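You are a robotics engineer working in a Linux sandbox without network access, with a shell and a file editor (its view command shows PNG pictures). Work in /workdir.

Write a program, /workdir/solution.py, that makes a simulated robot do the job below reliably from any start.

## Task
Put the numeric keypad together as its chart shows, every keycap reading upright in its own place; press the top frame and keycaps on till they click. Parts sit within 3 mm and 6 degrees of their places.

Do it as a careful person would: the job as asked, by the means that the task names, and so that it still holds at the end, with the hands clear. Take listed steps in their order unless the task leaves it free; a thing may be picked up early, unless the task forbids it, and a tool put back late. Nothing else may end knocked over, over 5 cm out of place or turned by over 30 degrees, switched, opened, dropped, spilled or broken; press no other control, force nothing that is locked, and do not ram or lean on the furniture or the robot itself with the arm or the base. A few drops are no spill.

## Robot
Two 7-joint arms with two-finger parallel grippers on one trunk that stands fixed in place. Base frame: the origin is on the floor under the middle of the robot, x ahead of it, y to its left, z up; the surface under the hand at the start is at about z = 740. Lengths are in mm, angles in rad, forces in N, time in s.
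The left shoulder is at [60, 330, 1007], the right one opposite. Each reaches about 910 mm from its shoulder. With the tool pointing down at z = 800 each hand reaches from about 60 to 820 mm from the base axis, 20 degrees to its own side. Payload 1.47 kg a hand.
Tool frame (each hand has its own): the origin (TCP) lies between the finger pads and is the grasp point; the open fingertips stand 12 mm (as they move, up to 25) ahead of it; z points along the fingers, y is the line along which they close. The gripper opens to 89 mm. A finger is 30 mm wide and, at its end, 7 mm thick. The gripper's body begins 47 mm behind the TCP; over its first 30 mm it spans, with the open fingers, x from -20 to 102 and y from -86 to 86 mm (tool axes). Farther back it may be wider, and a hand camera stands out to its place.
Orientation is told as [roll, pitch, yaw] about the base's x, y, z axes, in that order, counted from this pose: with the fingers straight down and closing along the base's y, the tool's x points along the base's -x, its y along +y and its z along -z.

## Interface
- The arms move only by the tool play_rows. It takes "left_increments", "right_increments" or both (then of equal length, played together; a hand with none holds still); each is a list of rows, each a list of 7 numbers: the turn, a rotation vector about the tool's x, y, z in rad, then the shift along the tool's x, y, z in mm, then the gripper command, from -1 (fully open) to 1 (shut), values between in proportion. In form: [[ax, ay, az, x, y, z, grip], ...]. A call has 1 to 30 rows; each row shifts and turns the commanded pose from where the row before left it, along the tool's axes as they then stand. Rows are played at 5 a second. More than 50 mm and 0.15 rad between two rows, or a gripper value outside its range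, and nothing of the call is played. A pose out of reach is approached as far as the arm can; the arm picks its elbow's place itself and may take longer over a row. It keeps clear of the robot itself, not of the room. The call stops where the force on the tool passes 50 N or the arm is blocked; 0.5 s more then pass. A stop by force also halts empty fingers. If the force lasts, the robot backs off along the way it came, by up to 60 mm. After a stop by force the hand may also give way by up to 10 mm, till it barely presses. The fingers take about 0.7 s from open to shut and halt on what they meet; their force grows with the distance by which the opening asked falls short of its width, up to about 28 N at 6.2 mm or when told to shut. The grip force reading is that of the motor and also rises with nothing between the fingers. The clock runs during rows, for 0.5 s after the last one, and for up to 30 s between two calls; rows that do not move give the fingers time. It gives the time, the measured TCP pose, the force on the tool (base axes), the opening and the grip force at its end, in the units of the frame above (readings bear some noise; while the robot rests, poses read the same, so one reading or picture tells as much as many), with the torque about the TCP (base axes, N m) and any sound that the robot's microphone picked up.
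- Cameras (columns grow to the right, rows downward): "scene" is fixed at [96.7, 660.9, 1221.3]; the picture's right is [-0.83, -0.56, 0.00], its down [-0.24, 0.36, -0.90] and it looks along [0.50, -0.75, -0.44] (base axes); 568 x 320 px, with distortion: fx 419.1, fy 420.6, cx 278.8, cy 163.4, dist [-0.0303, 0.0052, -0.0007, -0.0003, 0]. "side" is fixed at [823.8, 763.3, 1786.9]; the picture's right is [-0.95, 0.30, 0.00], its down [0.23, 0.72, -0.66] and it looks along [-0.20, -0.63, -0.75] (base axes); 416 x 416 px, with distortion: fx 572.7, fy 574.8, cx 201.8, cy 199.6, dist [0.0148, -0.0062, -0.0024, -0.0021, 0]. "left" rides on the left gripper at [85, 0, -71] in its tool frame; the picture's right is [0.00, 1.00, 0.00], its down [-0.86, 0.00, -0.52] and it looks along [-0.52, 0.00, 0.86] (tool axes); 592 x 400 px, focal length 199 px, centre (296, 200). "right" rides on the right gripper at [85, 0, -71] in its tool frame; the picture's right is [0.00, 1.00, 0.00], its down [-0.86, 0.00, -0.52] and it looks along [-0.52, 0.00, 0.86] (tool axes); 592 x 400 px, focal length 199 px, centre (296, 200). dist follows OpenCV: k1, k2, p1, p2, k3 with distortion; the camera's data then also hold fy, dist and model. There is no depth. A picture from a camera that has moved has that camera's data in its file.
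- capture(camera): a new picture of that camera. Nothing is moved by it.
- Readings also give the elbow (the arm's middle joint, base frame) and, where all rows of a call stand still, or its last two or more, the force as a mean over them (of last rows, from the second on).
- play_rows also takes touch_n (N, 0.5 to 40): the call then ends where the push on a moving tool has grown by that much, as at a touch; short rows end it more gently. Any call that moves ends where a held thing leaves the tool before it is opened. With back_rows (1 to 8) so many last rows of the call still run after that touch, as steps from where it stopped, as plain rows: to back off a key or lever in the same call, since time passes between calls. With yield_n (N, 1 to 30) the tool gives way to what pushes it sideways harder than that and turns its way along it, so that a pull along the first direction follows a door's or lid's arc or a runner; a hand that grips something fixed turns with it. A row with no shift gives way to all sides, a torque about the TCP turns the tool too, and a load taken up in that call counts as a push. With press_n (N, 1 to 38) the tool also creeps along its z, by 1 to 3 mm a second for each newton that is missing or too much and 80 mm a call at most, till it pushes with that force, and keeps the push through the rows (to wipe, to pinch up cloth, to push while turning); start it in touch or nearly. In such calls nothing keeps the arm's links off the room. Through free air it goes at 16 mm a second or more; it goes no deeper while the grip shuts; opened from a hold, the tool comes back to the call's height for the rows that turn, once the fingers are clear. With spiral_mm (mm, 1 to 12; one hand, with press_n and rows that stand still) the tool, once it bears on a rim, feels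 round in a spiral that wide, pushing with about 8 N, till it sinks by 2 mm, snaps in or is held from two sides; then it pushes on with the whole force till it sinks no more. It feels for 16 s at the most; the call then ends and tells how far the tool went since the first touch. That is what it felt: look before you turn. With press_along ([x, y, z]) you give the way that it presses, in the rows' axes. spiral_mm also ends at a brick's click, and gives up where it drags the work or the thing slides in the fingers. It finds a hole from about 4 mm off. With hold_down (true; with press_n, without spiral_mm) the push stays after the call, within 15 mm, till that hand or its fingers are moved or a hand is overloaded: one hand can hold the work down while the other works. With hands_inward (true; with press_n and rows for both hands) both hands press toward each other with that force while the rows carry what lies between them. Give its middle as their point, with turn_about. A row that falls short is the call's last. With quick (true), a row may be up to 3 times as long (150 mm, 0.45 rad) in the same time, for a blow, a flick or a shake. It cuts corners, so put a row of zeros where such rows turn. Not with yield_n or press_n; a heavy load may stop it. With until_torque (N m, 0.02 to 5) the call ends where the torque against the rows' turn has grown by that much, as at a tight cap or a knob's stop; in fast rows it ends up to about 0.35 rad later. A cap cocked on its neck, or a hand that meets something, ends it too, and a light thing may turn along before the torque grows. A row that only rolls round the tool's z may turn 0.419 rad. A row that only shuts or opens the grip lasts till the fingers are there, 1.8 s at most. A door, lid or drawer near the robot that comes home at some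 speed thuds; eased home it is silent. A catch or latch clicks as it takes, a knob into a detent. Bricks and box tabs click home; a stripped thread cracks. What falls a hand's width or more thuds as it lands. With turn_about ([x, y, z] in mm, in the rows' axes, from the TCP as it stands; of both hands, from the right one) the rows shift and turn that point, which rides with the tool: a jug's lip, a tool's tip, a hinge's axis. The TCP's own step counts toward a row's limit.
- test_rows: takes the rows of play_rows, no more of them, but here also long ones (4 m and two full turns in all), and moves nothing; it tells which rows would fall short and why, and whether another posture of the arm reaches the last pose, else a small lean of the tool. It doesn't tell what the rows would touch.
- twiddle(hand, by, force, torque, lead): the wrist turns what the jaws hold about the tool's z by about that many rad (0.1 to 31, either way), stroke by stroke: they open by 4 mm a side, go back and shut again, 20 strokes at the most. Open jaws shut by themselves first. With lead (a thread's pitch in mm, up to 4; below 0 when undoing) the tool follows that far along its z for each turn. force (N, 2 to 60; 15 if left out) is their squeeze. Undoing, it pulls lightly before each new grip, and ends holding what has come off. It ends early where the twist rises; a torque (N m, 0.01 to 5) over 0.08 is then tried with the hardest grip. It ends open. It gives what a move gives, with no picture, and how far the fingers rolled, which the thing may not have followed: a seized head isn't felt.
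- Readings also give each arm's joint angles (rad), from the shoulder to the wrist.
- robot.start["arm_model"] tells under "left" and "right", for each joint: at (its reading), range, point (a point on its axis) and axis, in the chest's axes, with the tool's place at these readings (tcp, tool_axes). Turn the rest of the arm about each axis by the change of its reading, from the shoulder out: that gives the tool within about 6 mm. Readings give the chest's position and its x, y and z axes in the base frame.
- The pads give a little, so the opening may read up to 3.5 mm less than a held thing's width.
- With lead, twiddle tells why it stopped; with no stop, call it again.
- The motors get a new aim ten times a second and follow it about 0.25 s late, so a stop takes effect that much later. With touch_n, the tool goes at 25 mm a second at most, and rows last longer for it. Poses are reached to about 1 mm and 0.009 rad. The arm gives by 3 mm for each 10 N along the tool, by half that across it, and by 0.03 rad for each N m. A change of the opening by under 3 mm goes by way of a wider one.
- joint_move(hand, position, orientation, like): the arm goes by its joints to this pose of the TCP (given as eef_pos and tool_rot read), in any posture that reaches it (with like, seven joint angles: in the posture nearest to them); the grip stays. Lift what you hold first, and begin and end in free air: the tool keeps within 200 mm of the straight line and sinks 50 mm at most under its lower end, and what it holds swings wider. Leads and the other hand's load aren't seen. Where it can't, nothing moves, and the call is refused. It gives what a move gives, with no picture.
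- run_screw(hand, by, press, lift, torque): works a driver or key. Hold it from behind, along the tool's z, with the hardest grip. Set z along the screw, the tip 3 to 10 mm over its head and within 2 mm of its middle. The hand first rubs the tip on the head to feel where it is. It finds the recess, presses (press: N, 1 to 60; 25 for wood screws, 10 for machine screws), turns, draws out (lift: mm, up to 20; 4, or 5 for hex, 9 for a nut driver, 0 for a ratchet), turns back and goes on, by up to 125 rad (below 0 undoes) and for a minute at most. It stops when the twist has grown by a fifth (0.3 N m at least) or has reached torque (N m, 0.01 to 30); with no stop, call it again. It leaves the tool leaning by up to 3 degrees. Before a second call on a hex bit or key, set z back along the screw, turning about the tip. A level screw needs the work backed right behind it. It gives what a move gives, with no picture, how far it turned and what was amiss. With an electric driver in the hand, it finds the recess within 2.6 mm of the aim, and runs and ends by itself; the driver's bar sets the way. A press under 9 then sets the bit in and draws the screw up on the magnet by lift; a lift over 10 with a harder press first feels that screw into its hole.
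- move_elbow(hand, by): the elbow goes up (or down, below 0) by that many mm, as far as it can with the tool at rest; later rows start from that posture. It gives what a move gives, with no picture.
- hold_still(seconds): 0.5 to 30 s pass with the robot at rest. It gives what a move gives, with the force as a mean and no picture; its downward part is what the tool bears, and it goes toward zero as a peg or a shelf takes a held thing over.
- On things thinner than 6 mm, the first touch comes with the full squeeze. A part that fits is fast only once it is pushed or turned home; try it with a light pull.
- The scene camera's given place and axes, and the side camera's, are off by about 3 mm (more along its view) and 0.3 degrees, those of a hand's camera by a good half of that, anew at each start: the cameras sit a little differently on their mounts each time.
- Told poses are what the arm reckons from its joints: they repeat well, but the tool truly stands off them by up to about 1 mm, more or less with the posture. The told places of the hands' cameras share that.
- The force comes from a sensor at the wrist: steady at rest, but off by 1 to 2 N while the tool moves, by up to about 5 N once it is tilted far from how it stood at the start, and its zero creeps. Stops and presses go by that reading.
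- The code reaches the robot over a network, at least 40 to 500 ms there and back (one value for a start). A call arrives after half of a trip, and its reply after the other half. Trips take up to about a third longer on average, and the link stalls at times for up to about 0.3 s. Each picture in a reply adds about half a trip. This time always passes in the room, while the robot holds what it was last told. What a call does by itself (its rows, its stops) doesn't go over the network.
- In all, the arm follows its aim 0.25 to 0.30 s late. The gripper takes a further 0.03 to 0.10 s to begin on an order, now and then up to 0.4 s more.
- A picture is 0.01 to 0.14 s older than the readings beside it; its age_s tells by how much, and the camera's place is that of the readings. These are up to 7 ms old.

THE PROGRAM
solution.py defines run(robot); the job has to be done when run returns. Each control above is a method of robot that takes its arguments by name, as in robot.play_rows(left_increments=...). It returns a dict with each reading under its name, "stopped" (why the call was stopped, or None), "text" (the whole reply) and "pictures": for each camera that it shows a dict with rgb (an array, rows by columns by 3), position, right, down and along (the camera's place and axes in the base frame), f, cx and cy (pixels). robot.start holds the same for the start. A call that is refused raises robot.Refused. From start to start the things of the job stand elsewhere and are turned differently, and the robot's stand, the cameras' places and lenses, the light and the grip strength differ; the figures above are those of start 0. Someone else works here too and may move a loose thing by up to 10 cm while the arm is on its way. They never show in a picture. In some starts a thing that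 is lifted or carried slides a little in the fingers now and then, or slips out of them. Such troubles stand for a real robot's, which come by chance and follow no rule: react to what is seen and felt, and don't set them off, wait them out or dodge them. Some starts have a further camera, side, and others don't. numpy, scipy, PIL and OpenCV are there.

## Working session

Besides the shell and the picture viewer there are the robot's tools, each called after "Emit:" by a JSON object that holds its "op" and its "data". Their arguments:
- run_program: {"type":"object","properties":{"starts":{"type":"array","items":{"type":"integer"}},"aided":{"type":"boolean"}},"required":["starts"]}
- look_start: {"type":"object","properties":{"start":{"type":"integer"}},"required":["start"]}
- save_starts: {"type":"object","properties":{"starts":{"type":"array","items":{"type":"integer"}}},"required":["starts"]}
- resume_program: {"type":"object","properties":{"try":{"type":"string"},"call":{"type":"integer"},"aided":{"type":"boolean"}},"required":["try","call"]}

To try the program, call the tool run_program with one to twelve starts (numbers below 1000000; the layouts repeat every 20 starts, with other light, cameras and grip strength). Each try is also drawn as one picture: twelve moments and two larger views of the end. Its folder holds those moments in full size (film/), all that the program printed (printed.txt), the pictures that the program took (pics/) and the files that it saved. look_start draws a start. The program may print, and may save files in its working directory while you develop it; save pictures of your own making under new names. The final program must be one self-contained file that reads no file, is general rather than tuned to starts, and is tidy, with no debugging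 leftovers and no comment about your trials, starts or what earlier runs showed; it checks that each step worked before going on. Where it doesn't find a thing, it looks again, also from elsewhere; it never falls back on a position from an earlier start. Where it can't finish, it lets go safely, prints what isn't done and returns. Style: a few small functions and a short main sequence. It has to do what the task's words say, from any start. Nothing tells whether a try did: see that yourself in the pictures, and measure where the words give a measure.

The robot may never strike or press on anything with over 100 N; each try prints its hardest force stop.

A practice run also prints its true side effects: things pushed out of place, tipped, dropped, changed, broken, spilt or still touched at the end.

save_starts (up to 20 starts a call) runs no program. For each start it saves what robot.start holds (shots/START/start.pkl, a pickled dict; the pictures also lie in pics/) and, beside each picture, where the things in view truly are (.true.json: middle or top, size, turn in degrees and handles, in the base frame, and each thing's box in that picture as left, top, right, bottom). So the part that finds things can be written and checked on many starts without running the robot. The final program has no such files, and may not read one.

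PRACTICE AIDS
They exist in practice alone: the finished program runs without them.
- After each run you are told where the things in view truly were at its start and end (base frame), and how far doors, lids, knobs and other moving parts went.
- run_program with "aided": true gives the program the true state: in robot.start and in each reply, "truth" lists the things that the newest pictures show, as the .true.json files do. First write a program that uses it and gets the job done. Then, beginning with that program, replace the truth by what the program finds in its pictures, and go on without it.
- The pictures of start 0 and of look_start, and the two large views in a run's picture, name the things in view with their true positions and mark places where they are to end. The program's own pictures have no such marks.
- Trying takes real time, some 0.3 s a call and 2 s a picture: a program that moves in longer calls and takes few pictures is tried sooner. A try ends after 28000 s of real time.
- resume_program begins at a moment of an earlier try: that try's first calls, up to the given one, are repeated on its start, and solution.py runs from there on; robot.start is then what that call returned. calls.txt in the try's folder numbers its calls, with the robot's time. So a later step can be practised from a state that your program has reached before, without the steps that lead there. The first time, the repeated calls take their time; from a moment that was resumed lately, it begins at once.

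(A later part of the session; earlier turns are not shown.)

```bash
cd /workdir/dev; sed -n 481,1000p main.py
```

```text
        margins = [(645 - stretch) / 15, (stretch - 170) / 50, (table.clearance(placed(pose, self.outline(opening))) - 3) / 22,
                   (abs(wrap(pose[3] - self.bearing(pose))) - 0.17) / 0.4]
        return np.inf if min(margins) < 0 else 10 * sum(max(0, 1 - margin) for margin in margins)

    def play(self, rows, **options):
        self.reply = self.robot.play_rows(**{f"{self.side}_increments": rows}, **options)
        self.sounds += self.reply.get("heard") or ""
        return self.reply["stopped"]

    def stay(self, rows=1, **options):
        self.play([[0, 0, 0, 0, 0, 0, self.grip]] * rows, **options)

    def move(self, goal, step=40.0, **options):
        """Go straight to a pose; give the reason if the move was stopped."""
        change = goal - self.aim
        count = int(max(np.linalg.norm(change[:3]) / step, np.linalg.norm(change[3:]) / 0.14)) + 1
        path, rows = np.linspace(self.aim, goal, count + 1), []
        for here, there in zip(path, path[1:]):
            back = rotation(here).inv()
            turn, shift = (back * rotation(there)).as_rotvec(), back.apply((there - here)[:3])
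            rows.append(np.r_[DOWN @ turn, DOWN @ shift, self.grip].tolist())
        for first in range(0, count, 15):
            if step > 20:
                self.tuck_elbow()
            self.aim = path[min(first + 15, count)]
            if self.play(rows[first:first + 15], **options):
                self.aim = self.pose()
                return self.reply["stopped"]
        return None

    def tuck_elbow(self):
        """Raise the elbow if it has drifted to one side, where a wall or the other arm may be."""
        x, y, _ = self.read("elbow") - SHOULDER[self.side]
        if abs(y * np.cos(self.bearing(self.aim)) - x * np.sin(self.bearing(self.aim))) > 70:
            self.reply = self.robot.move_elbow(hand=self.side, by=150)

    def go(self, goal, step=40.0, **options):
        if self.move(goal, step, **options):
            raise Setback(self.reply["stopped"])

    def travel(self, goal, table):
        """Go to a pose, by way of the table's middle as far as the hand needs that to turn."""
        start, goal = self.aim, self.wound(goal)
        routes, outline = [], self.outline(self.read("opening"))
        for pull in (0, 0.2, 0.4, 0.6, 0.8):
            detour = [np.r_[end[:2] + pull * ([480, 200 * self.outward] - end[:2]), end[2:]] for end in (start, goal)]
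            stops = [start, *detour, goal] if pull else [start, goal]
            poses = np.vstack([np.linspace(here, there, 20) for here, there in zip(stops, stops[1:])])
            gap = min(table.clearance(placed(pose, outline)) for pose in poses)
            routes.append((stops[1:], min(gap, 20) - 5 * pull))
        for stop in best(routes)[0]:
            self.go(stop)

    def lower(self, goal, force):
        """Go down to a pose, slowly at the end, or till a touch; give how far above the pose that was."""
        goal = np.r_[goal[:3], self.aim[3] + wrap(goal[3] - self.aim[3]), goal[4:]]
        for height, step in ((min(self.aim[2] - goal[2], 20), 4), (10, 4), (0, 1.2)):
            if self.move(goal + height * UP, step, touch_n=force):
                break
        return self.aim[2] - goal[2]

    def press(self, force):
        """Push straight down, giving way sideways. A stop by touch ends the push without dragging the keypad."""
        self.stay(10, press_n=force, yield_n=2)
        self.aim = self.pose()
        self.move(self.aim - 4 * UP, 0.6, touch_n=2)

    def rise(self):
        """Lift the fingertips, and what they hold, clear of all that lies on the table."""
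        self.move(np.r_[self.aim[:2], max(self.aim[2] + 5, TABLE + CARRY + 34), self.aim[3:]], 12)

    def jaws(self, opening):
        self.grip = float(np.clip(1 - 2 * opening / 89, -1, 1))
        self.stay()
        return self.read("opening")

    def holds(self):
        return self.part is not None and self.read("opening") > 8

    def take(self, part, pose):
        """Shut the jaws on a part, which centres it between them."""
        self.part, self.held = part, carried(pose, self.aim, ORIGIN)
        self.held[1] -= placed(self.held, part.hold)[1]
        self.load = placed(self.held, corners((*part.size[:2], 9)))
        self.jaws(0)
        if not self.holds():
            raise Setback(f"the fingers missed {part.name}")

    def part_pose(self):
        return carried(self.held, ORIGIN, self.aim)

    def tool_for(self, pose):
        """The tool's pose that brings the held part to a pose."""
        return carried(ORIGIN, self.held, pose)

    def let_go(self, by):
        self.jaws(self.read("opening") + by)
        self.part, self.load = None, []
        self.rise()

    def park(self):
        rest = self.wound(level(540, 390 * self.outward, 1000, self.outward * np.pi / 2))
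        if np.linalg.norm(rest - self.aim) > 10:
            self.move(np.r_[self.aim[:2] + 0.3 * (rest - self.aim)[:2], max(self.aim[2], 920), self.aim[3:]])
            self.move(rest)

    def look(self):
        """Take a picture at rest. Its camera's place is steadier than the tool's reading, so it corrects `aim`."""
        self.stay()
        picture = self.robot.capture(camera=self.side)["pictures"][self.side]
        self.camera_offsets.append(camera_axes(picture) @ (self.read("eef_pos") - picture["position"]))
        self.aim = np.r_[picture["position"] + np.median(self.camera_offsets, 0) @ camera_axes(picture), self.aim[3:]]
        return View(picture, self.mount, self.aim, self.read("opening"))


# ---------------------------------------------------------------- the job

class Job:
    def __init__(self, robot):
        self.left, self.right = Arm(robot, "left"), Arm(robot, "right")
        self.setbacks = (Setback, robot.Refused)
        self.table, self.case, self.done, self.surveys, self.visits = None, None, [], 0, []
        self.untouched = None   # the cells of the map with things that no hand has been at
        self.last_sight = None  # the keypad as it looked when nothing lay on it
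        self.clearings = 0      # how often it has been compared with that sight

    def use(self, arm):
        (self.left if arm is self.right else self.right).park()
        return arm

    def seat(self, part):
        return level(*placed(self.case, part.seat), self.case[3])

    def fitted_keycaps(self):
        return [part for part in self.done if part.name in KEYCAPS]

    def missing(self):
        return [part for part in (BOARD, FRAME, *KEYCAPS.values()) if part not in self.done]

    def uppermost(self):
        """What shows of the keypad so far."""
        if FRAME not in self.done:
            return FILLED_CASE if BOARD in self.done else CASE
        windows = [WINDOWS[part.name] for part in self.missing()]
        return FRAME._replace(name="keypad", faces=(FRAME.faces[0], RIDGE, *windows))

    def raised_points(self, keycaps):
        """Points, 1 mm apart, on the frame's ridge and on these keycaps in their places."""
        boxes = [(*RIDGE[:2], *RIDGE[3:5])] + [(*part.seat[:2], *part.size[:2]) for part in keycaps]
        grids = [lattice(x + np.arange(1, width) - width / 2, y + np.arange(1, length) - length / 2, 0)
                 for x, y, width, length in boxes]
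        return placed(self.case, np.vstack([grid.reshape(-1, 3) for grid in grids]))

    # Looking

    def survey(self):
        """Map the table anew, each time from slightly different places."""
        x, views = (580, 640, 500)[self.surveys % 3], []
        self.surveys += 1
        for arm, y, lean in ((self.left, 230, 0), (self.right, -420, -0.3), (self.right, -300, 0), (self.right, -60, 0)):
            self.use(arm).go(arm.wound(np.array([x, y, 1000, arm.outward * np.pi / 2, lean, 0])))
            views.append(arm.look())
            if FRAME in self.done and self.case is not None:
                views[-1].hide(placed(self.case, corners((104, 164, 26))))
        self.table = TableMap(views)

    def look_at(self, arm, spot, ahead, yaw=None, higher=0):
        """Take a close picture with the spot so far behind the fingers, turned as near to `yaw` as is easy."""
        wish, options = arm.aim[3] if yaw is None else yaw, []
        for turn, lean, short in product(np.radians(np.arange(0, 360, 15)), [0] if arm.part else [0, 0.5], (0, 25, 50)):
            tool = np.r_[spot[:2], TABLE + CARRY + 35 + higher + 20 * lean, wish + turn, lean, 0]
            tool[:2] += (ahead - 70 * lean) * np.array([np.cos(tool[3]), np.sin(tool[3])])
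            tool[:2] -= short * np.array([np.cos(arm.bearing(spot)), np.sin(arm.bearing(spot))])
            out_of_view = max(0, -98 - rotation(tool).inv().apply(spot[:3] - tool[:3])[0])
            cost = arm.strain(tool, self.table) + abs(arm.wound(tool)[3] - wish) + 16 * lean + short / 8
            options.append((tool, -cost - out_of_view))
        tool, merit = best(options)
        if merit == -np.inf:
            raise Setback("no room to look at a part")
        if not arm.part and abs(arm.read("opening") - 27) > 8:
            arm.jaws(27)
        self.use(arm).travel(tool, self.table)
        view = arm.look()
        if arm.part:
            view.hide(placed(arm.aim, arm.load))
        return view

    def find_keypad(self):
        """Find the keypad, and from three sides of it learn how the right camera sits on its mount."""
        part = self.uppermost()
        guess = self.table.rough_pose(part, part.seat[2])
        views = [self.look_at(self.right, guess, 45, self.right.bearing(guess) + twist) for twist in (5.3, 3.14, 1.0)]
        poses, scores = zip(*(locate_part(view, part, either_way(guess)) for view in views))
        mount, case, misfit = solve_mount(views, poses, part.seat[2])
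        if min(scores) < 0.4 or misfit > 0.5:
            raise Setback(f"the views of the {part.name} disagree")
        self.right.mount, self.case = mount, case

    def keypad_by_prints(self, view):
        """The case's pose from the prints of the fitted keycaps, or None if too few of them show."""
        fits = [(part.seat, *fit_print(view, part.name, self.seat(part))) for part in self.fitted_keycaps()]
        pairs = np.array([(seat, pose[:3]) for seat, pose, score in fits if score > 0.88])
        if len(pairs) < 4:
            return None

        def errors(by):
            return np.r_[(placed(self.case + level(*by[:2], 0, by[2]), pairs[:, 0]) - pairs[:, 1]).ravel(), 60 * by[2]]
        x, y, turn = least_squares(errors, np.zeros(3)).x
        return self.case + level(x, y, 0, turn)

    def keypad_by_edges(self, view):
        """The case's pose from the edges of what is uppermost in it, or None if they do not show."""
        part, view = self.uppermost(), deepcopy(view)
        for keycap in self.fitted_keycaps():
            view.hide(placed(self.seat(keycap), corners(keycap.size)))
        pose, _ = locate_part(view, part, [self.seat(part)])
        pose, score = fit_edges(view, part, level(*pose[:2], TABLE + part.seat[2], pose[3]), (3, 3, 0.5, 0.03, 1e-3, 1e-3))
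        return level(*pose[:2], TABLE, pose[3]) if score > 0.5 else None

    def measure_keypad(self, view):
        """Follow a small shift of the keypad in a close picture."""
        case = self.keypad_by_prints(view)
        self.case = self.keypad_by_edges(view) if case is None else case
        if self.case is None:
            raise Setback("the keypad is not where it was")

    def find_plate(self, part, guess):
        """Measure the pose of the board or the frame from close by."""
        view = self.look_at(self.right, guess, 45)
        fits = [locate_part(view, part, either_way(guess))]
        if best(fits)[-1] < 0.75:
            fits.append(locate_part(view, part, propped(guess)))
        pose, score = best(fits)
        if score < 0.55:
            raise Setback(f"the {part.name} is not where it seemed to be")
        return pose

    def plate_in_place(self, part):
        """Whether the board's stems, or the frame's windows, show where they belong."""
        view = self.look_at(self.right, self.case, 50)
        pose, score = fit_edges(view, part._replace(faces=part.faces[1:]), self.seat(part), (5, 5, 5, 0.1, 0.1, 0.1))
        return score > 0.6 and self.in_place(part, pose)

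    def in_place(self, part, pose):
        return (abs(carried(pose, self.seat(part), ORIGIN)) < [3, 3, 2, 0.1, 0.03, 0.03]).all()

    def keycaps_in_place(self, view):
        fits = [(part, *fit_print(view, part.name, self.seat(part))) for part in KEYCAPS.values()]
        return [part for part, pose, score in fits if score > 0.8 and self.in_place(part, pose)]

    def inspect(self):
        """Check that each fitted keycap reads upright in its place, and remember how the keypad looks."""
        view = self.look_at(self.right, self.case, 50, higher=45)
        self.measure_keypad(view)
        gone = set(self.fitted_keycaps()) - set(self.keycaps_in_place(view))
        self.done = [part for part in self.done if part not in gone]
        if gone:
            raise Setback("a keycap has left its place")
        self.last_sight, self.clearings = (view, self.case, self.fitted_keycaps()), 0

    # Handling

    def choose_grip(self, arm, part, pose, grips, obstacles=np.zeros((0, 3)), to_seat=False):
        """The easiest of these grips that there is room for, or None."""
        options, neighbours = [], self.raised_points(self.fitted_keycaps())
        for grip in grips:
            tool, opening = grasp_pose(part, pose, grip), grip.width + 10
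            crowded = crowding(tool, opening, obstacles)
            cost = arm.strain(tool, self.table, opening) + arm.strain(tool + CARRY * UP, self.table, opening) / 4
            cost += 10 * grip.lean + abs(grip.shift) / 3 + 4 * bool(grip.quarters % 1) + opening / 10
            cost += 0.3 * abs(arm.wound(tool)[3] - arm.aim[3]) + (crowded / 4 if crowded < 50 else np.inf)
            if to_seat:
                end = grasp_pose(part, self.seat(part), grip)
                cost += arm.strain(end, self.table, opening) + 0.5 * abs(arm.wound(end)[3] - arm.wound(tool)[3])
                cost += crowding(end, opening, neighbours) / 30
            options.append((grip, -cost))
        grip, merit = best(options)
        return grip if merit > -np.inf else None

    def pick(self, arm, part, pose, grip, slack=2):
        """Take a part and lift it. The fingers may come to rest so many mm higher than planned."""
        if grip is None:
            raise Setback(f"no room to take {part.name}")
        tool = grasp_pose(part, pose, grip)
        arm.jaws(grip.width + 8 + slack)
        self.use(arm).travel(tool + CARRY * UP, self.table)
        if arm.lower(tool, 4) > slack:
            raise Setback(f"the fingers met something beside {part.name}")
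        arm.take(part, pose)
        opening = arm.read("opening")
        arm.go(arm.aim + CARRY * UP, 12)
        return opening

    def set_down(self, arm, goal):
        """Put the held part on the table; give its place."""
        arm.travel(arm.tool_for(goal) + CARRY * UP, self.table)
        arm.lower(arm.tool_for(goal) - 8 * UP, 3)
        arm.let_go(10)
        return goal

    def put_away(self, arm):
        """Put the held part on a free spot from which the right hand can take it to its place."""
        pose = arm.part_pose()
        spot = self.table.claim_spot(np.hypot(*arm.part.size[:2]) / 2, pose, {arm.side, "right"})
        twist = np.pi + np.copysign(np.pi / 4, arm.aim[3] - arm.bearing(arm.aim) - np.pi)  # leaves every grip open
        return self.set_down(arm, level(*spot, pose[3] - arm.aim[3] + arm.bearing(spot) + twist))

    def hover(self, part):
        """Bring the held part over its seat, and measure the keypad and how the part sits in the hand."""
        arm = self.right
        if part.faces:
            self.measure_keypad(self.look_at(arm, self.case, 90, arm.wound(arm.tool_for(self.seat(part)))[3]))
        arm.travel(arm.tool_for(self.seat(part) + (CARRY - part.seat[2]) * UP), self.table)
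        view, pose = arm.look(), arm.part_pose()
        if part.faces:
            seen, score = fit_edges(view, part, pose, (3, 3, 2, 0.05, 0.05, 0.05), (9, 6, 4, 2, 2))
            if score < 0.45 or abs(seen[4:]).max() > 0.15:
                raise Setback(f"the {part.name} has slid in the fingers")
        else:
            along = np.r_[np.cos(arm.aim[3]), np.sin(arm.aim[3]), 0, 0, 0, 0]
            seen, score = best([fit_print(view, part.name, pose + shift * along) for shift in (-1.5, 0, 1.5)])
            seen = np.r_[seen[:2], pose[2:]] if score > 0.55 and np.linalg.norm((seen - pose)[:2]) < 3 else pose
            view.hide(placed(seen, corners(part.size)))
            self.measure_keypad(view)
        arm.held = carried(seen, arm.aim, ORIGIN)

    def insert(self, part):
        """Lower the held part into its seat and press it home; if it sits high, try a little to each side."""
        arm, tool = self.right, self.right.tool_for(self.seat(part))
        arm.sounds = ""
        for shift in (0, 1.3, -1.3):
            height = arm.lower(np.r_[placed(tool, [shift, 0, -8]), tool[3:]], 4) - 8
            for force in (11, 18, 28) if part.clicks else (6,):
                if height < 3.2 and "snap" not in arm.sounds:
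                    arm.press(force)
            if "snap" in arm.sounds if part.clicks else height < 3.2:
                return
            if not arm.holds():
                break
            arm.go(arm.aim + 6 * UP, 4)
        raise Setback(f"{part.name} did not go home")

    def fit(self, part, pose, grip):
        """Take a part to its seat and leave it there."""
        opening = self.pick(self.right, part, pose, grip)
        self.hover(part)
        if abs(opening - grip.width) > 3 or abs(self.right.read("opening") - opening) > 0.7:
            raise Setback(f"{part.name} sits badly in the fingers")
        self.insert(part)
        self.right.let_go(8 if part.faces else 3.3)

    def push(self, part):
        """Press a part that sits in its place with the shut fingers."""
        arm, seat = self.right, self.seat(part)
        grip = self.choose_grip(arm, part, seat, [Grip(quarters, 0) for quarters in range(4)])
        if grip is None:
            raise Setback(f"no room to press {part.name}")
        tool = grasp_pose(part._replace(hold=(*part.hold[:2], part.size[2])), seat, grip)
        arm.jaws(0)
        self.use(arm).travel(tool + 16 * UP, self.table)
        if abs(arm.lower(tool - 5 * UP, 4) - 5) > 3.2:
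            raise Setback(f"{part.name} does not sit in its place")
        arm.press(22)
        arm.rise()

    # The steps

    def fit_plate(self, part):
        """Put the board or the frame in its place, unless it has fallen there, and see that it lies there."""
        arm, guess = self.right, self.table.rough_pose(part)
        if np.linalg.norm((guess - self.case)[:2]) > 25 or not self.plate_in_place(part):
            pose = self.find_plate(part, guess)
            if self.choose_grip(arm, part, pose, part.grips, to_seat=True) is None:
                self.pick(arm, part, pose, self.choose_grip(arm, part, pose, rough_grips(part)))
                pose = self.find_plate(part, self.put_away(arm))
            self.fit(part, pose, self.choose_grip(arm, part, pose, part.grips, to_seat=True))
        elif part.clicks:
            self.push(part)
        if not self.plate_in_place(part):
            raise Setback(f"the {part.name} does not lie in its place")
        self.done.append(part)

    def fit_keycap(self, part, pose, grip):
        """Fit a keycap, press its neighbours on again if one was heard to come loose, and look at the result."""
        self.fit(part, pose, grip)
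        self.done.append(part)
        if "pop" in self.right.sounds:
            for other in self.fitted_keycaps():
                if np.linalg.norm(np.subtract(other.seat, part.seat)) < 40:
                    self.push(other)
        self.inspect()

    def turn_over(self, arm, view, spot):
        """Turn a fallen keycap towards upright, or first bring it to where there is room; give its new place."""
        grid, things = view.things_near(spot, 10)
        own = [patch for patch in patches(grid, things, 3) if np.linalg.norm((patch - spot)[:, :2], axis=1).min() < 5]
        if not own:
            return None
        pose, width, length = oblong(max(own, key=len))
        if width > 26:  # it touches something, so its own outline does not show
            pose, width, length = level(*spot), 20, 20
        part = Part("a fallen keycap", (width, length, 18), hold=(0, 0, 6.2))
        obstacles = grid[things & (abs((grid - pose[:3]) @ rotation(pose).as_matrix()) > np.array(part.size) / 2 + 2).any(2)]
        grip = self.choose_grip(arm, part, pose, [Grip(0, length, -20, 3.5, -0.35)], obstacles)
        self.pick(arm, part, pose, grip or self.choose_grip(arm, part, pose, rough_grips(part), obstacles))
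        if grip is None:
            return self.put_away(arm)
        arm.held = carried(np.r_[6, 0, 9, 0, -1.25, 0], ORIGIN, arm.held)
        spot = self.table.claim_spot(60, pose, {arm.side, "right"})
        return self.set_down(arm, carried(level(-50, 0, 0), ORIGIN, level(*spot, arm.bearing(spot) + np.pi)))

    def arm_for(self, spot):
        right, left = (np.linalg.norm((spot - SHOULDER[side])[:2]) for side in ("right", "left"))
        return self.right if right < max(712, left) else self.left

    def handle_spot(self, spot):
        """Read what lies at a spot and fit it, or else make it easier to fit and give its new place."""
        arm = self.arm_for(spot)
        self.visits.append(spot)
        view = self.look_at(arm, spot, 72)
        sign, pose, score = read_keycap(view, spot)
        part = KEYCAPS[sign]
        if score < 0.84 or part in self.done:
            return None if self.untouched[self.table.distances(spot) < 3].any() else self.turn_over(arm, view, spot)
        self.untouched &= self.table.distances(pose) > 35
        view.hide(placed(pose, corners(part.size)))
        grid, things = view.things_near(pose, 6)
        grip = self.choose_grip(arm, part, pose, part.grips, grid[things], True) if arm is self.right else None
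        if grip:
            return self.fit_keycap(part, pose, grip)
        self.pick(arm, part, pose, self.choose_grip(arm, part, pose, rough_grips(part), grid[things]))
        return self.put_away(arm)

    def fit_keycaps(self):
        """Work through the small things on the map from right to left; places tried before come later."""
        def rank(spot):
            tries = sum(np.linalg.norm(spot - visit) < 15 for visit in self.visits)
            return spot[1] + 200 * tries + 300 * (self.arm_for(spot) is self.left)
        if self.untouched is None:
            self.untouched = self.table.busy.copy()
        spots, moved = sorted(self.table.small_things(), key=rank), []
        for _ in range(40):
            queue = spots if spots and len(moved) < len(self.missing()) else moved
            place = self.handle_spot(queue.pop(0)) if queue else None
            moved += [] if place is None else [place[:3]]

    def take_off(self, patch):
        """Lift a stray keycap off the keypad. The fingers stay above the fitted ones unless there is room."""
        arm, (pose, _, length) = self.right, oblong(patch)
        part = Part("a stray keycap", (18, 54 if length > 42 else 18, 12), hold=(0, 0, 1))
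        for height, keycaps in ((25, self.fitted_keycaps()), (33, [])):
            pose[2] = TABLE + height
            grip = self.choose_grip(arm, part, pose, rough_grips(part, ()), self.raised_points(keycaps))
            if grip:
                break
        self.pick(arm, part, pose, grip, slack=8.5)
        self.put_away(arm)

    def clear_keypad(self):
        """Compare the keypad with its last sight: press on a keycap that fell into its place, take off any other."""
        arm, (before, case, fitted) = self.use(self.right), self.last_sight
        arm.jaws(27)
        arm.travel(carried(before.tool, case, self.case), self.table)
        view = arm.look()
        self.measure_keypad(view)
        for part in set(self.keycaps_in_place(view)) - set(fitted):
            view.hide(placed(self.seat(part), corners(part.size)))
            if part not in self.done:
                self.push(part)
                self.done.append(part)
        strays = changes((before, case), (view, self.case))
        self.clearings += 1
        if strays and self.clearings <= 3:
            self.take_off(max(strays, key=len))

    def attempt(self, step):
        """Run a step; after a setback, put down what a hand still holds and lift the hands."""
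        try:
            step()
        except self.setbacks as setback:
            print("setback:", setback)
            for arm in (self.left, self.right):
                self.free_hand(arm)

    def free_hand(self, arm):
        with suppress(*self.setbacks):
            if arm.holds():
                arm.rise()
                self.put_away(arm)
        if arm.holds():
            arm.lower(arm.aim - (CARRY + 15) * UP, 3)
        if arm.part or arm.aim[2] < TABLE + CARRY + 30:
            arm.let_go(4)

    def work(self):
        """Look over the table and do all that is left to do."""
        if self.case is None or FRAME not in self.done:
            self.survey()
        if self.case is None:
            self.find_keypad()
        for part in (BOARD, FRAME):
            if part not in self.done:
                self.fit_plate(part)
        if self.last_sight:
            self.clear_keypad()
        self.inspect()
        self.survey()
        self.fit_keycaps()


def run(robot):
    job, progress = Job(robot), []
    while job.missing() and progress.count(len(job.done)) < PATIENCE:
        progress.append(len(job.done))
        job.attempt(job.work)
    job.right.park()
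    job.left.park()
    print("not done:" if job.missing() else "the keypad is together", ", ".join(part.name for part in job.missing()))
```

```bash
cd /workdir/dev; cat wrap.py; cat drops.py; cat lg.sh; ls ../runs | tail; ./lg.sh 017_start5 150 | grep -E "PRINT|DROPPED|oblong|pushed|stray|inplace.*:" | cut -c1-170
```

```text
# ======== debug wrapper (development only)
import pickle, time, builtins
np.set_printoptions(precision=2, suppress=True, linewidth=200)
_log = open('log.txt', 'w')
_S = dict(n=0, truth={}, clock=0, calls=0)
_NAMES = dict(zip([*'0123456789+=', 'ENTER'], [n + ' keycap' for n in 'zero one two three four five six seven eight nine plus equals enter'.split()]))
def log(*a):
    builtins.print(f"[{_S['calls']} {_S['clock']:.0f}s]", *a, file=_log, flush=True)
def print(*a):
    log('PRINT', *a); builtins.print(f"[{_S['calls']}]", *[str(x)[:110] for x in a])
def _p(p): return 'None' if p is None else f"({p[0]:.1f},{p[1]:.1f},{p[2]:.1f}|" + ','.join(f'{np.degrees(wrap(a)):.1f}' for a in p[3:]) + ')'
def _t(name):
    t = _S['truth'].get(_NAMES.get(name, 'keypad case' if 'case' in name else name))
    return f" TRUE {t['centre']} {t['yaw']} tilt {t['tilt']}" if t else ''
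def _hook(owner, name, after):
    f = owner[name] if isinstance(owner, dict) else getattr(owner, name)
    def g(*a, **k):
        r = f(*a, **k); after(r, *a, **k); return r
    owner.__setitem__(name, g) if isinstance(owner, dict) else setattr(owner, name, g)
def _play(r, arm, rows, **k):
    o = arm.reply; _S['clock'] = o['clock']; _S['calls'] += 1
    for t in o.get('truth') or []:
        old = _S['truth'].get(t['name']); _S['truth'][t['name']] = t
        if old and np.linalg.norm(np.subtract(old['centre'], t['centre'])) > 3 and (arm.read('grip_force') < 3 or np.linalg.norm(arm.pose()[:3] - t['centre']) > 100):
            log('MOVED', t['name'], old['centre'], old['yaw'], '->', t['centre'], t['yaw'], t['tilt'], 'hand', _p(arm.pose()))
    extra = {k: v for k, v in o.items() if not k.startswith(('left', 'right', 'chest', 'text', 'truth', 'pictures', 'clock', 'stop')) and v}
    if r and 'as was asked' not in r or extra or k.get('press_n', 0) > 1 or np.linalg.norm(arm.read('ft_force')) > 7: log('  call', arm.side, k, _p(arm.pose()), 'F', arm.read('ft_force'), arm.read('torque')[:2], 'op', arm.read('opening'), arm.read('grip_force'), 'touch' if r and 'as was asked' in r else r, extra or '')
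    if arm.read('elbow')[2] < 1040 or not 100 < abs(arm.read('elbow')[1]) < 450: log('  elbow', arm.side, _p(arm.pose()), arm.read('elbow'), arm.read('joint angles'))
_hook(Arm, 'play', _play)
_te = Arm.tuck_elbow
def _tuck(arm):
    o = arm.reply; _te(arm)
    if arm.reply is not o: _S['calls'] += 1; _S['tucks'] = _S.get('tucks', 0) + 1
Arm.tuck_elbow = _tuck
def _look(v, arm):
    _S['n'] += 1; _S['calls'] += 1; v.n = _S['n']
    P = {k: x for k, x in v.picture.items() if k != 'rgb'}
    pickle.dump(dict(picture=P, mount=arm.mount, opening=arm.read('opening'), tool=arm.aim, truth=dict(_S['truth']), side=arm.side), open(f'v{v.n:03}.pkl', 'wb'))
    cv2.imwrite(f'v{v.n:03}.png', v.picture['rgb'][..., ::-1])
_hook(Arm, 'look', _look)
G = globals()
_fits = []
def _rec(*a): _fits.append(a); pickle.dump(_fits, open('fits.pkl', 'wb'))
_hook(G, 'locate_part', lambda r, v, part, g: sys._getframe(2).f_code.co_name not in ('rough_pose', '<listcomp>', 'keypad_by_edges') and log('locate', v.n, part.name, len(g), _p(g[0]), '->', _p(r[0]), f'{r[1]:.2f}', _t(part.name)))
_hook(G, 'read_keycap', lambda r, v, s, *a: (_rec('read', v.n, *r), log('read', v.n, s[:3], '->', r[0], _p(r[1]), f'{r[2]:.3f}', _t(r[0]))))
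_hook(G, 'solve_mount', lambda r, *a: log('mount', r[0][:3], r[0][3:] * 1000, _p(r[1]), f'{r[2]:.2f}'))
import sys
def _from(n): return sys._getframe(3).f_code.co_name not in n
_prints = []
_hook(G, 'fit_print', lambda r, v, s, g, *a: _prints.append((s, r[1], np.linalg.norm((r[0] - g)[:2]))))
_hook(Job, 'hover', lambda r, j, part: log('  held', _S['n'], part.name, _p(j.right.held), '' if part.faces else f'{max(p[1] for p in _prints[-3:]):.2f}', 'op', j.right.read('opening'), 'case', _p(j.case)))
_hook(Job, 'keycaps_in_place', lambda r, j, v: log('  inplace', v.n, len(r), ' '.join(f'{s}:{c:.2f}/{d:.1f}' for s, c, d in _prints[-13:] if (c < 0.9 or d > 1.6 if KEYCAPS[s] in j.done else c > 0.65))))
_hook(G, 'fit_edges', lambda r, v, part, g, *a: _from(('locate_part', '<listcomp>')) and (_rec('edges', v.n, part.name, *r, g), (r[1] < .7 or part.name != 'keypad') and log('  edges', v.n, part.name, _p(r[0]), 'off', (r[0] - g)[:3], np.degrees((r[0] - g)[3:]), f'{r[1]:.2f}')))
_hook(Job, 'pick', lambda r, j, arm, part, *a, **k: log('picked', arm.side, part.name, np.array(a[1]), 'tool', _p(arm.aim), 'op', arm.read('opening'), arm.read('grip_force'), _t(part.name)))
_hook(Arm, 'lower', lambda r, arm, *a: not _from(('insert',)) and log('insert', arm.part.name, f'h={r - 8:.1f}', 'op', arm.read('opening'), 'seat', _p(_S['job'].seat(arm.part)), _t(arm.part.name)))
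_hook(Job, 'push', lambda r, j, part: log('pushed', part.name, _t(part.name)))
_hook(G, 'oblong', lambda r, p: log('oblong', _S['n'], _p(r[0]), r[1:]))
_hook(Job, 'set_down', lambda r, j, arm, tool, *a: log('set_down', arm.side, _p(tool)))
def _survey(r, j, *a, **k):
    T = j.table; im = np.uint8(np.clip(np.dstack([T.tall * .3 + ~T.seen * .3, T.tints[..., 1] + T.busy * .15, T.tints[..., 0]]) * 400, 0, 255))
    sp = T.small_things()
    for s in sp: cv2.circle(im, (int((s[1] + 860) / 2), int((s[0] - 200) / 2)), 12, (255, 255, 255))
    cv2.imwrite(f'map{j.surveys}.png', im[::-1, ::-1]); log('survey', j.surveys, len(sp))
_hook(Job, 'survey', _survey)
_hook(Job, '__init__', lambda r, j, *a: _S.update(job=j))
_run = run
def run(robot):
    t0 = time.time(); c0 = time.process_time()
    try: _run(robot)
    except Exception:
        import traceback; log(traceback.format_exc()); raise
    log('real', time.time() - t0, 'cpu', time.process_time() - c0, 'pics', _S['n'], 'tucks', _S.get('tucks'), 'camoff', np.median(_S['job'].right.camera_offsets, 0))

# ---- emulated drops (development only)
_rng = np.random.default_rng(); _hover = Job.hover; _dropped = []
def _drop(j, part):
    arm = j.right
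    if _dropped.count(part.name) < (_PLATE_DROPS if part.faces else 1) and (part.faces or _rng.random() < _P_DROP):
        _dropped.append(part.name)
        r = _rng.choice([.25, 1]) if part.faces else 1
        at = level(*placed(j.case, [_rng.uniform(-50, 50) * r, _rng.uniform(-80, 80) * r, CARRY]), j.case[3] + _rng.uniform(-.5, .5) * r)
        if arm.strain(arm.tool_for(at), j.table) < 8:
            arm.travel(arm.tool_for(at), j.table); arm.jaws(arm.read('opening') + 12); arm.stay(2); arm.jaws(0)
            log('DROPPED', part.name, _t(part.name))
            raise Setback('emulated')
    _hover(j, part)
Job.hover = _drop
_print = print
def print(*a):
    log('PRINT', *a)
    if a[0] != 'setback:': builtins.print(*a)
#!/bin/bash
sed -e 's/TRUE/T/; s/ tilt 0//; s/\.0\b//g; s/  */ /g; s/; the commanded pose is now the measured one//' /workdir/runs/$1/log.txt | cut -c1-${2:-180}
016_start16
016_start17
016_start19
016_start3
016_start6
016_start9
017_start1
017_start2
017_start5
017_start7
[44 80s] DROPPED switch board T [396, -145, 764] 41
[44 80s] PRINT setback: emulated
[80 140s] DROPPED switch board T [414, -106, 764] 45
[80 140s] PRINT setback: emulated
[141 248s] DROPPED top frame T [388, -145, 772] 42
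[141 248s] PRINT setback: emulated
[177 316s] DROPPED top frame T [404, -159, 768] 17 tilt 1
[177 316s] PRINT setback: emulated
[209 369s] PRINT setback: the fingers missed top frame
[240 418s] PRINT setback: the fingers missed top frame
[271 467s] PRINT setback: the fingers missed top frame
[303 520s] PRINT setback: the fingers missed top frame
[394 654s] inplace 70 1 +:0.66/1.8
[417 689s] inplace 73 2 +:0.65/2.4
[431 713s] DROPPED 8 T [404, -187, 769] -31
[431 713s] PRINT setback: emulated
[437 719s] oblong 75 (403.8,-185.5,740|-73.4,0,0) (25.000009536743164, 26.00002670288086)
[444 732s] picked right a stray keycap [ 0. 18. 0. 0. 0.] tool (403.8,-185.5,830.9|-73.4,0,0) op 24.3 27.9 
[570 939s] DROPPED 2 T [435, -160, 767] 17
[570 939s] PRINT setback: emulated
[576 947s] inplace 92 6 3:0.81/0.7
[584 962s] pushed 3 T [404, 111, 746] 179
[588 966s] inplace 93 6 3:0.81/0.5
[618 1013s] DROPPED 1 T [450, -130, 769] 11
[618 1013s] PRINT setback: emulated
[624 1021s] inplace 99 6 3:0.81/0.5
[624 1021s] oblong 99 (445.9,-133.8,740|16.7,0,0) (16.00002670288086, 23.000015258789062)
[631 1034s] picked right a stray keycap [ 2. 18. -10. 0. 0.] tool (455.5,-130.9,830.9|-163.3,0,0) op 17.1 27.6 
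[640 1048s] inplace 100 6 3:0.82/0.5
[679 1107s] inplace 107 7 3:0.80/0.3
[693 1132s] DROPPED 7 T [389, -238, 769] 8
[693 1132s] PRINT setback: emulated
[699 1138s] inplace 109 6 3:0.79/0.3
[699 1138s] oblong 109 (392.2,-232.5,740|-73.4,0,0) (12.000015258789062, 22.00002670288086)
[706 1150s] picked right a stray keycap [ 0. 18. 0. 0. 0.] tool (392.2,-232.5,830.9|-73.4,0,0) op 17.1 27.8 
[715 1165s] inplace 110 7 3:0.82/0.3
[754 1223s] inplace 117 7 3:0.80/0.5
[754 1223s] PRINT setback: a keycap has left its place
[758 1229s] inplace 118 8 3:0.81/0.5
[761 1232s] inplace 119 8 3:0.81/0.6
[792 1282s] DROPPED 9 T [440, -126, 769] 47
[792 1282s] PRINT setback: emulated
[798 1290s] inplace 125 8 3:0.81/0.5
[807 1306s] pushed 3 T [404, 111, 746] 179
[807 1306s] oblong 125 (440.3,-128.4,740|16.8,0,0) (23.000024795532227, 24.000009536743164)
[814 1320s] picked right a stray keycap [ 1. 18. 0. 0. 0.] tool (440.3,-128.4,830.9|106.8,0,0) op 24 27.6 
[823 1334s] inplace 126 8 3:0.81/0.4
[855 1384s] DROPPED 0 T [417, -122, 769] 16
[855 1384s] PRINT setback: emulated
[862 1394s] inplace 132 8 3:0.82/0.4
[862 1394s] oblong 132 (417.1,-126,740|-163.2,0,0) (25.000015258789062, 26.000009536743164)
[869 1408s] picked right a stray keycap [ 0. 18. -10. 0. 0.] tool (426.6,-123.1,830.9|-163.2,0,0) op 17.7 28.2 
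[878 1421s] inplace 133 8 3:0.81/0.2
[918 1479s] inplace 140 9 3:0.82/0.2
[933 1506s] DROPPED 6 T [478, -155, 749] 171 tilt 95
[933 1506s] PRINT setback: emulated
[940 1517s] inplace 142 9 3:0.81/0.2
[943 1520s] inplace 143 8 3:0.78/0.3
[943 1520s] PRINT setback: a keycap has left its place
[947 1524s] inplace 144 8 3:0.78/0.3
[950 1527s] inplace 145 8 3:0.78/0.3
[970 1552s] oblong 150 (477.5,-155.4,740|-8.1,0,0) (14.8492431640625, 19.79899024963379)
[1008 1616s] inplace 153 10 8:0.90/0.2 3:0.81/0.4
[1019 1635s] PRINT setback: stopped in row 1 (right hand): the held thing left the tool
[1025 1642s] inplace 155 10 3:0.82/0.3
[1033 1656s] pushed 3 T [396, 111, 746] -180
[1037 1660s] inplace 156 10 3:0.81/0.2
[1057 1692s] oblong 161 (584.6,-245.8,740|-36.9,0,0) (14.40000057220459, 19.400001525878906)
[1075 1726s] oblong 162 (396.1,111.6,740|90,0,0) (17, 17)
[1137 1835s] oblong 171 (545,-385.8,740|-6.3,0,0) (14.356100082397461, 19.43595314025879)
[1159 1877s] PRINT setback: the fingers missed ENTER
[1167 1888s] inplace 173 9 3:0.79/0.3 0:0.89/0
[1167 1888s] oblong 173 (405.3,-153.9,740|-162.4,0,0) (104.00003051757812, 153)
[1174 1901s] PRINT setback: the fingers missed a stray keycap
[1181 1908s] inplace 174 9 7:0.85/0 8:0.88/0.1 9:0.90/0.1 4:0.89/0.1 5:0.88/0.2 1:0.87/0.1 3:0.78/0.2 0:0.85/0.1
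[1181 1908s] oblong 174 (405.3,-154.6,740|-162.4,0,0) (104.00001525878906, 154)
[1188 1923s] PRINT setback: the fingers missed a stray keycap
[1195 1931s] inplace 175 2 7:0.22/3.4 8:0.31/0.2 9:0.41/0.5 4:0.34/1.5 5:0.46/4.6 1:0.30/0.4 3:0.73/0.4 0:0.75/0.2 +:0.86/0.2
[1195 1931s] oblong 175 (413,-180.6,740|107.4,0,0) (100.00000762939453, 104.00003051757812)
[1202 1946s] PRINT setback: the fingers missed a stray keycap
[1208 1954s] PRINT setback: the keypad is not where it was
[1241 2003s] PRINT setback: the views of the keypad disagree
[1275 2060s] PRINT setback: the views of the keypad disagree
[1308 2114s] PRINT setback: the views of the keypad disagree
[1312 2122s] PRINT not done: 6, 2, ENTER
```

```bash
cd /workdir/dev; ./lg.sh 017_start5 190 | awk -F'[][ ]' '$2>=170 && $2<=350' | grep -v "call right {'touch" | head -70
```

```text
[173 311s] picked right top frame [ 2 14 0 0 0] tool (340.5,-91.4,837|-137.7,0.1,0.1) op 14.1 28 T [388, -145, 812] 42
[175 314s] MOVED top frame [406, -164, 789] 18 -> [404, -159, 768] 17 1 hand (384.3,-96.2,815.4|-161.8,0.1,-0.1)
[177 316s] DROPPED top frame T [404, -159, 768] 17 tilt 1
[177 316s] PRINT setback: emulated
[196 344s] survey 5 20
[200 353s] edges 34 top frame (404.4,-158,757.7|17.6,0.6,0.3) off [-3.03 1.33 2.74] [0.96 0.57 0.29] 0.99
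[203 356s] locate 35 top frame 2 (404.7,-159.1,740|17.4,0,0) -> (401.3,-148.6,758.1|-162.4,-0.5,-0.4) 0.81 T [404, -159, 768] 17 tilt 1
[209 369s] PRINT setback: the fingers missed top frame
[227 393s] survey 6 19
[231 402s] edges 40 top frame (404.6,-158,757.8|17.5,0.6,0.3) off [-2.85 1.31 2.79] [0.94 0.61 0.27] 0.99
[234 405s] locate 41 top frame 2 (404.8,-158.5,740|17.6,0,0) -> (401.5,-148.4,757.8|-162.5,-0.5,0.1) 0.85 T [404, -159, 768] 17 tilt 1
[240 418s] PRINT setback: the fingers missed top frame
[258 443s] survey 7 21
[262 452s] edges 46 top frame (404.4,-157.9,757.7|17.6,0.7,0.3) off [-3.09 1.47 2.7 ] [0.97 0.65 0.31] 0.98
[265 454s] locate 47 top frame 2 (404.5,-158.8,740|17.4,0,0) -> (401.3,-148.3,757.9|-162.4,-0.6,-0.3) 0.81 T [404, -159, 768] 17 tilt 1
[271 467s] PRINT setback: the fingers missed top frame
[290 495s] survey 8 21
[294 504s] edges 52 top frame (404.4,-157.9,757.9|17.6,0.6,0.3) off [-3.04 1.43 2.85] [0.99 0.57 0.3 ] 0.99
[297 507s] locate 53 top frame 2 (404.9,-159.2,740|17.5,0,0) -> (401.2,-148.4,758|-162.4,-0.6,-0.4) 0.80 T [404, -159, 768] 17 tilt 1
[303 520s] PRINT setback: the fingers missed top frame
[321 542s] survey 9 20
[325 552s] edges 58 top frame (404.5,-158.2,757.8|17.6,0.6,0.3) off [-2.96 1.14 2.81] [0.96 0.58 0.31] 0.98
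[328 554s] locate 59 top frame 2 (404.7,-158.5,740|17.5,0,0) -> (404.5,-157.9,757.8|17.6,0.5,0.4) 0.99 T [404, -159, 768] 17 tilt 1
[335 569s] picked right top frame [ 2 14 0 0 0] tool (383.4,-90.4,833.7|-162.4,-0.5,-0.4) op 14.1 27.6 T [405, -158, 808] 17 tilt 1
[338 572s] edges 60 case with the board (407.3,-158.5,740|16.7,0,-0.2) off [ 0.15 -0.12 0.01] [-0. 0.02 -0.16] 0.93
[341 576s] edges 61 top frame (409,-159.7,781|16.7,0.1,0.1) off [1.19 0.36 0.26] [-0. 0.06 0.12] 0.78
[341 576s] held 61 top frame (-1.2,71,-35.1|180,0.1,0.1) op 14.1 case (407.3,-158.5,740|16.7,0,0)
[344 582s] insert top frame h=1.5 op 14.1 seat (407.3,-158.5,755|16.7,0,0) T [407, -159, 766] 17
[345 584s] call right {'press_n': 11, 'yield_n': 2} (387.5,-91.6,789.9|-163.6,0,0.2) F [-1. -0.4 9.9] [-0.13 0. ] op 14.1 27.3 None {'heard': 'snap'}
```

```bash
cd /workdir/dev; ./lg.sh 017_start5 190 | awk -F'[][ ]' '$2>=1005 && $2<=1245' | grep -v "call right {'touch" | head -90
```

```text
[1008 1616s] inplace 153 10 8:0.90/0.2 3:0.81/0.4
[1011 1621s] read 154 [405.74 112.09 740. ] -> 3 (404,111.6,740|178.8,0,0) 0.972 T [404, 111, 746] 179
[1018 1634s] picked right 3 [ 3 17 0 0 0] tool (404,111.6,811.1|88.8,0,0) op 0 22.1 T [396, 111, 746] -180
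[1019 1635s] call right {} (403.8,110.1,811.4|88.9,0.2,0.5) F [ 0. 0.5 -0.9] [-0.08 0. ] op 0 23.2 stopped in row 1 (right hand): the held thing left the tool 
[1019 1635s] PRINT setback: stopped in row 1 (right hand): the held thing left the tool
[1025 1642s] inplace 155 10 3:0.82/0.3
[1031 1653s] call right {'press_n': 22, 'yield_n': 2} (435.2,-160.1,796.5|107.5,-0.3,-0.8) F [-0.9 -0.9 21.6] [-0.08 0.01] op 0 21.9 None 
[1033 1656s] pushed 3 T [396, 111, 746] -180
[1037 1660s] inplace 156 10 3:0.81/0.2
[1054 1687s] survey 19 9
[1057 1692s] read 161 [ 586. -248. 740.] -> 8 (592.8,-249.4,740|142.4,0,0) 0.701 T [393, -118, 767] 17
[1057 1692s] oblong 161 (584.6,-245.8,740|-36.9,0,0) (14.40000057220459, 19.400001525878906)
[1065 1708s] picked right a fallen keycap [ 0. 19.4 -20. 3.5 -0.35] tool (572.3,-236.6,810.9|-36.9,-20.1,0) op 17.7 28 
[1071 1720s] set_down right (649.7,-69.8,740|-156.2,0,0)
[1075 1726s] read 162 [396.62 112.12 740. ] -> 3 (396.5,111.8,740|-179.7,0,0) 0.972 T [396, 111, 746] -180
[1075 1726s] oblong 162 (396.1,111.6,740|90,0,0) (17, 17)
[1082 1741s] picked right a fallen keycap [ 0. 17. -20. 3.5 -0.35] tool (396.1,96.2,810.9|90,-20.1,0) op 16.5 27.9 
[1087 1753s] MOVED three keycap [548, -386, 750] -97 -> [545, -386, 749] -97 94 hand (527.7,-384.2,772|173,51.7,-0.4)
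[1088 1755s] set_down right (539.7,-385.8,740|173.4,0,0)
[1094 1768s] read 163 [654.8 139.76 740. ] -> ENTER (653.1,140.6,740|-174.6,0,0) 0.879 T [650, 139, 746] -175
[1101 1783s] picked left ENTER [ 0. 18. 0. 0. 0.] tool (653.1,140.6,811.1|-174.6,0,0) op 17.1 27.5 T [649, 140, 787] -175 tilt 2
[1107 1794s] set_down left (522,70,740|-164.4,0,0)
[1112 1802s] read 164 [649.75 -69.82 740. ] -> 8 (644.5,-87.7,740|90.9,0,0) 0.632 T [393, -118, 767] 17
[1117 1810s] read 165 [582.42 250.51 740. ] -> 1 (600,246.2,740|154.6,0,0) 0.638 T [384, -175, 767] 18
[1120 1814s] read 166 [509.43 257.57 740. ] -> + (514.7,251.4,740|17.8,0,0) 0.650 T [417, -192, 767] 17
[1123 1818s] read 167 [518.23 326.28 740. ] -> 4 (519.3,321.5,740|-70.4,0,0) 0.677 T [376, -151, 767] 17
[1126 1821s] read 168 [580.04 327.73 740. ] -> 8 (590.2,329,740|-141.1,0,0) 0.622 T [393, -118, 767] 17
[1129 1824s] read 169 [518.4 387.55 740. ] -> 4 (519.2,381.7,740|-71.5,0,0) 0.684 T [376, -151, 767] 17
[1132 1828s] read 170 [579.88 392.88 740. ] -> 1 (573,393.2,740|126.8,0,0) 0.676 T [384, -175, 767] 18
[1137 1835s] read 171 [ 539.67 -385.78 740. ] -> 8 (543.3,-396.6,740|-101.2,0,0) 0.689 T [393, -118, 767] 17
[1137 1835s] oblong 171 (545,-385.8,740|-6.3,0,0) (14.356100082397461, 19.43595314025879)
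[1144 1849s] picked right a fallen keycap [ 3. 14.36 0. 0. 0. ] tool (545,-385.8,811.1|-96.3,0,0) op 12.3 28 
[1146 1854s] elbow right (625.3,-422.5,783.7|-135.6,0.4,0) [ 354.1 -367. 1037.9] [ 0. 1.34 -0.8 0.58 -2.35 -1.39 1.96]
[1147 1855s] elbow right (625.1,-422,774.6|-135.5,0.5,0) [ 354.1 -364.9 1036.9] [ 0.01 1.34 -0.79 0.6 -2.35 -1.36 1.95]
[1148 1858s] elbow right (625.1,-422.7,771.1|-135.6,0.4,0) [ 354.2 -364.9 1035. ] [ 0.01 1.35 -0.79 0.6 -2.34 -1.36 1.95]
[1149 1859s] elbow right (625.1,-422.8,771|-135.6,0.4,0) [ 354.2 -364.9 1035. ] [ 0.01 1.35 -0.79 0.6 -2.34 -1.36 1.95]
[1150 1860s] elbow right (625,-422,813.9|-135.6,0.3,-0.1) [ 351.9 -383.1 1032.9] [-0.05 1.36 -0.82 0.41 -2.34 -1.49 2.02]
[1150 1860s] set_down right (644,-430,740|-54.7,0,0)
[1153 1865s] read 172 [522. 70. 740.] -> ENTER (518.7,69.8,740|-163.9,0,0) 0.968 T [519, 69, 746] -164
[1155 1870s] elbow right (492.8,42.6,811|-107.7,-0.2,-0.1) [ 286.1 -139. 1033.9] [ 0.82 1.35 -0.75 0.43 -2.41 -1.48 2.41]
[1157 1873s] elbow right (492.7,42.3,781.8|-107.7,-0.2,-0.1) [ 276. -127.9 1038. ] [ 0.88 1.34 -0.78 0.58 -2.37 -1.38 2.35]
[1158 1876s] elbow right (492.4,42.4,771.3|-107.7,-0.2,-0.1) [ 276.2 -127. 1035. ] [ 0.88 1.35 -0.78 0.6 -2.37 -1.36 2.35]
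[1159 1877s] elbow right (492.5,42.3,771.4|-107.7,-0.2,-0.1) [ 276.2 -127. 1035. ] [ 0.88 1.35 -0.78 0.6 -2.37 -1.36 2.35]
[1159 1877s] PRINT setback: the fingers missed ENTER
[1160 1878s] elbow right (492.5,42.4,771.4|-107.7,-0.2,-0.1) [ 276.2 -127. 1035. ] [ 0.88 1.35 -0.78 0.6 -2.37 -1.36 2.35]
[1163 1884s] elbow right (408.1,9.7,836.4|-180,0.2,0.2) [ 136.9 -45.1 1045.9] [ 1.48 1.45 -1.65 1.55 -1.69 -1.65 3.06]
[1165 1887s] elbow right (408,7.1,835.6|179.3,0.3,-0.1) [ 136.1 -45. 1046. ] [ 1.49 1.45 -1.65 1.57 -1.69 -1.64 3.06]
[1166 1888s] elbow right (407.9,7.1,835.5|179.4,0.3,-0.1) [ 136.1 -45. 1046. ] [ 1.49 1.45 -1.65 1.57 -1.69 -1.64 3.06]
[1167 1888s] inplace 173 9 3:0.79/0.3 0:0.89/0
[1167 1888s] oblong 173 (405.3,-153.9,740|-162.4,0,0) (104.00003051757812, 153)
[1168 1890s] elbow right (408,7.1,835.5|179.4,0.3,-0.1) [ 136.1 -45. 1046. ] [ 1.49 1.45 -1.65 1.57 -1.69 -1.64 3.06]
[1170 1893s] elbow right (477.8,-18.9,837.2|179.7,0.2,-0.6) [ 205.9 -74. 1050. ] [ 1.23 1.43 -1.61 1.31 -1.69 -1.64 3.06]
[1171 1895s] elbow right (478.1,-19.1,817.5|179.7,0.2,-0.6) [ 204.9 -73.1 1050.2] [ 1.24 1.42 -1.54 1.33 -1.71 -1.58 3.05]
[1172 1897s] elbow right (478.5,-19.2,807.9|179.7,0.3,-0.6) [ 204. -73.2 1045.9] [ 1.24 1.43 -1.53 1.34 -1.71 -1.56 3.05]
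[1173 1899s] elbow right (477.8,-18.7,797.6|179.7,0.3,-0.6) [ 204.1 -72. 1042.1] [ 1.24 1.44 -1.52 1.34 -1.7 -1.54 3.05]
[1174 1901s] elbow right (477.8,-18.7,797.8|179.7,0.3,-0.6) [ 204.1 -72. 1042.1] [ 1.24 1.44 -1.52 1.34 -1.7 -1.54 3.05]
[1174 1901s] PRINT setback: the fingers missed a stray keycap
[1175 1902s] elbow right (477.8,-18.7,797.8|179.7,0.3,-0.6) [ 204.1 -72. 1042.1] [ 1.24 1.44 -1.52 1.34 -1.7 -1.54 3.05]
[1176 1904s] elbow right (478.3,-18.8,812.7|179.7,0.3,-0.6) [ 204. -73. 1049.] [ 1.24 1.42 -1.53 1.33 -1.72 -1.56 3.05]
[1177 1905s] elbow right (478.3,-18.7,812.6|179.7,0.3,-0.6) [ 204. -73. 1049.] [ 1.24 1.42 -1.53 1.33 -1.72 -1.56 3.06]
[1179 1907s] elbow right (433,-19.7,857.7|179.6,0.4,-0.7) [ 157.1 -63.9 1100. ] [ 1.41 1.23 -1.5 1.55 -1.9 -1.5 3.03]
[1180 1908s] elbow right (432.9,-19.4,857.5|179.7,0.3,-0.6) [ 158. -65.1 1100.1] [ 1.41 1.23 -1.49 1.54 -1.9 -1.5 3.03]
[1181 1908s] inplace 174 9 7:0.85/0 8:0.88/0.1 9:0.90/0.1 4:0.89/0.1 5:0.88/0.2 1:0.87/0.1 3:0.78/0.2 0:0.85/0.1
[1181 1908s] oblong 174 (405.3,-154.6,740|-162.4,0,0) (104.00001525878906, 154)
[1182 1910s] elbow right (432.9,-19.4,857.5|179.7,0.3,-0.6) [ 158. -65.1 1100.1] [ 1.41 1.23 -1.49 1.54 -1.9 -1.5 3.03]
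[1188 1923s] PRINT setback: the fingers missed a stray keycap
[1195 1931s] inplace 175 2 7:0.22/3.4 8:0.31/0.2 9:0.41/0.5 4:0.34/1.5 5:0.46/4.6 1:0.30/0.4 3:0.73/0.4 0:0.75/0.2 +:0.86/0.2
[1195 1931s] oblong 175 (413,-180.6,740|107.4,0,0) (100.00000762939453, 104.00003051757812)
[1202 1946s] PRINT setback: the fingers missed a stray keycap
[1208 1954s] edges 176 keypad (394.8,-176.7,755|17.1,0,0) off [ 0.17 -0.56 -0. ] [-0.47 0. 0. ] 0.00
[1208 1954s] PRINT setback: the keypad is not where it was
[1229 1980s] survey 20 10
[1233 1994s] MOVED equals keycap [441, -185, 767] 18 -> [432, -181, 767] 20 0 hand (370.1,-107.7,797.9|-168.2,13,-14.5)
[1233 1994s] call right {} (370.1,-107.7,797.9|-168.2,13,-14.5) F [12.8 0.4 19.7] [-0.22 -0.31] op 29.1 4.8 None 
[1234 1995s] call right {} (362.1,-108.4,796.5|-175.7,10.9,-16.5) F [16.5 0.6 23.3] [-0.06 -0.28] op 30.3 7.4 None 
[1235 1996s] call right {} (362.1,-108.5,796.4|-175.9,10.7,-16.6) F [14.8 -0.9 25.2] [-0.02 -0.27] op 30.3 6.6 None 
[1237 1999s] call right {} (366.3,-124.1,793.7|131.2,-7.7,-16.5) F [-2.5 -1.1 5. ] [-0.17 -0.03] op 28.8 1 None {'heard': 'pop'}
[1237 1999s] elbow right (366.3,-124.1,793.7|131.2,-7.7,-16.5) [ 113. -87.1 1171. ] [ 1.57 0.95 -1.46 2.49 -1.58 -1.17 3.07]
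[1241 2003s] locate 181 keypad 2 (406.2,-160.5,755|17.5,0,0) -> (406.6,-159.3,755.1|17.5,-0.2,-0.1) 0.75 
[1241 2003s] locate 182 keypad 2 (406.2,-160.5,755|17.5,0,0) -> (390,-174.2,755.8|-163.6,0.7,2.9) 0.57 
[1241 2003s] locate 183 keypad 2 (406.2,-160.5,755|17.5,0,0) -> (390.2,-175.4,754.8|-164.2,0.1,-0.1) 0.59 
[1241 2003s] mount [-2.71 38.79 12.13] [-327.7 95.6 -39.23] (384.3,-160.1,740|174.4,0,0) 64.33
[1241 2003s] PRINT setback: the views of the keypad disagree
[1243 2008s] elbow right (363.1,-126.1,810.9|132.7,-7.1,-17.4) [ 101. -81. 1165.] [ 1.62 1. -1.54 2.5 -1.59 -1.23 3.06]
[1245 2011s] elbow right (370.2,-133.5,818.8|132.2,-7.6,-17.6) [ 109. -76. 1155.1] [ 1.58 1.04 -1.57 2.49 -1.59 -1.3 3.06]
```

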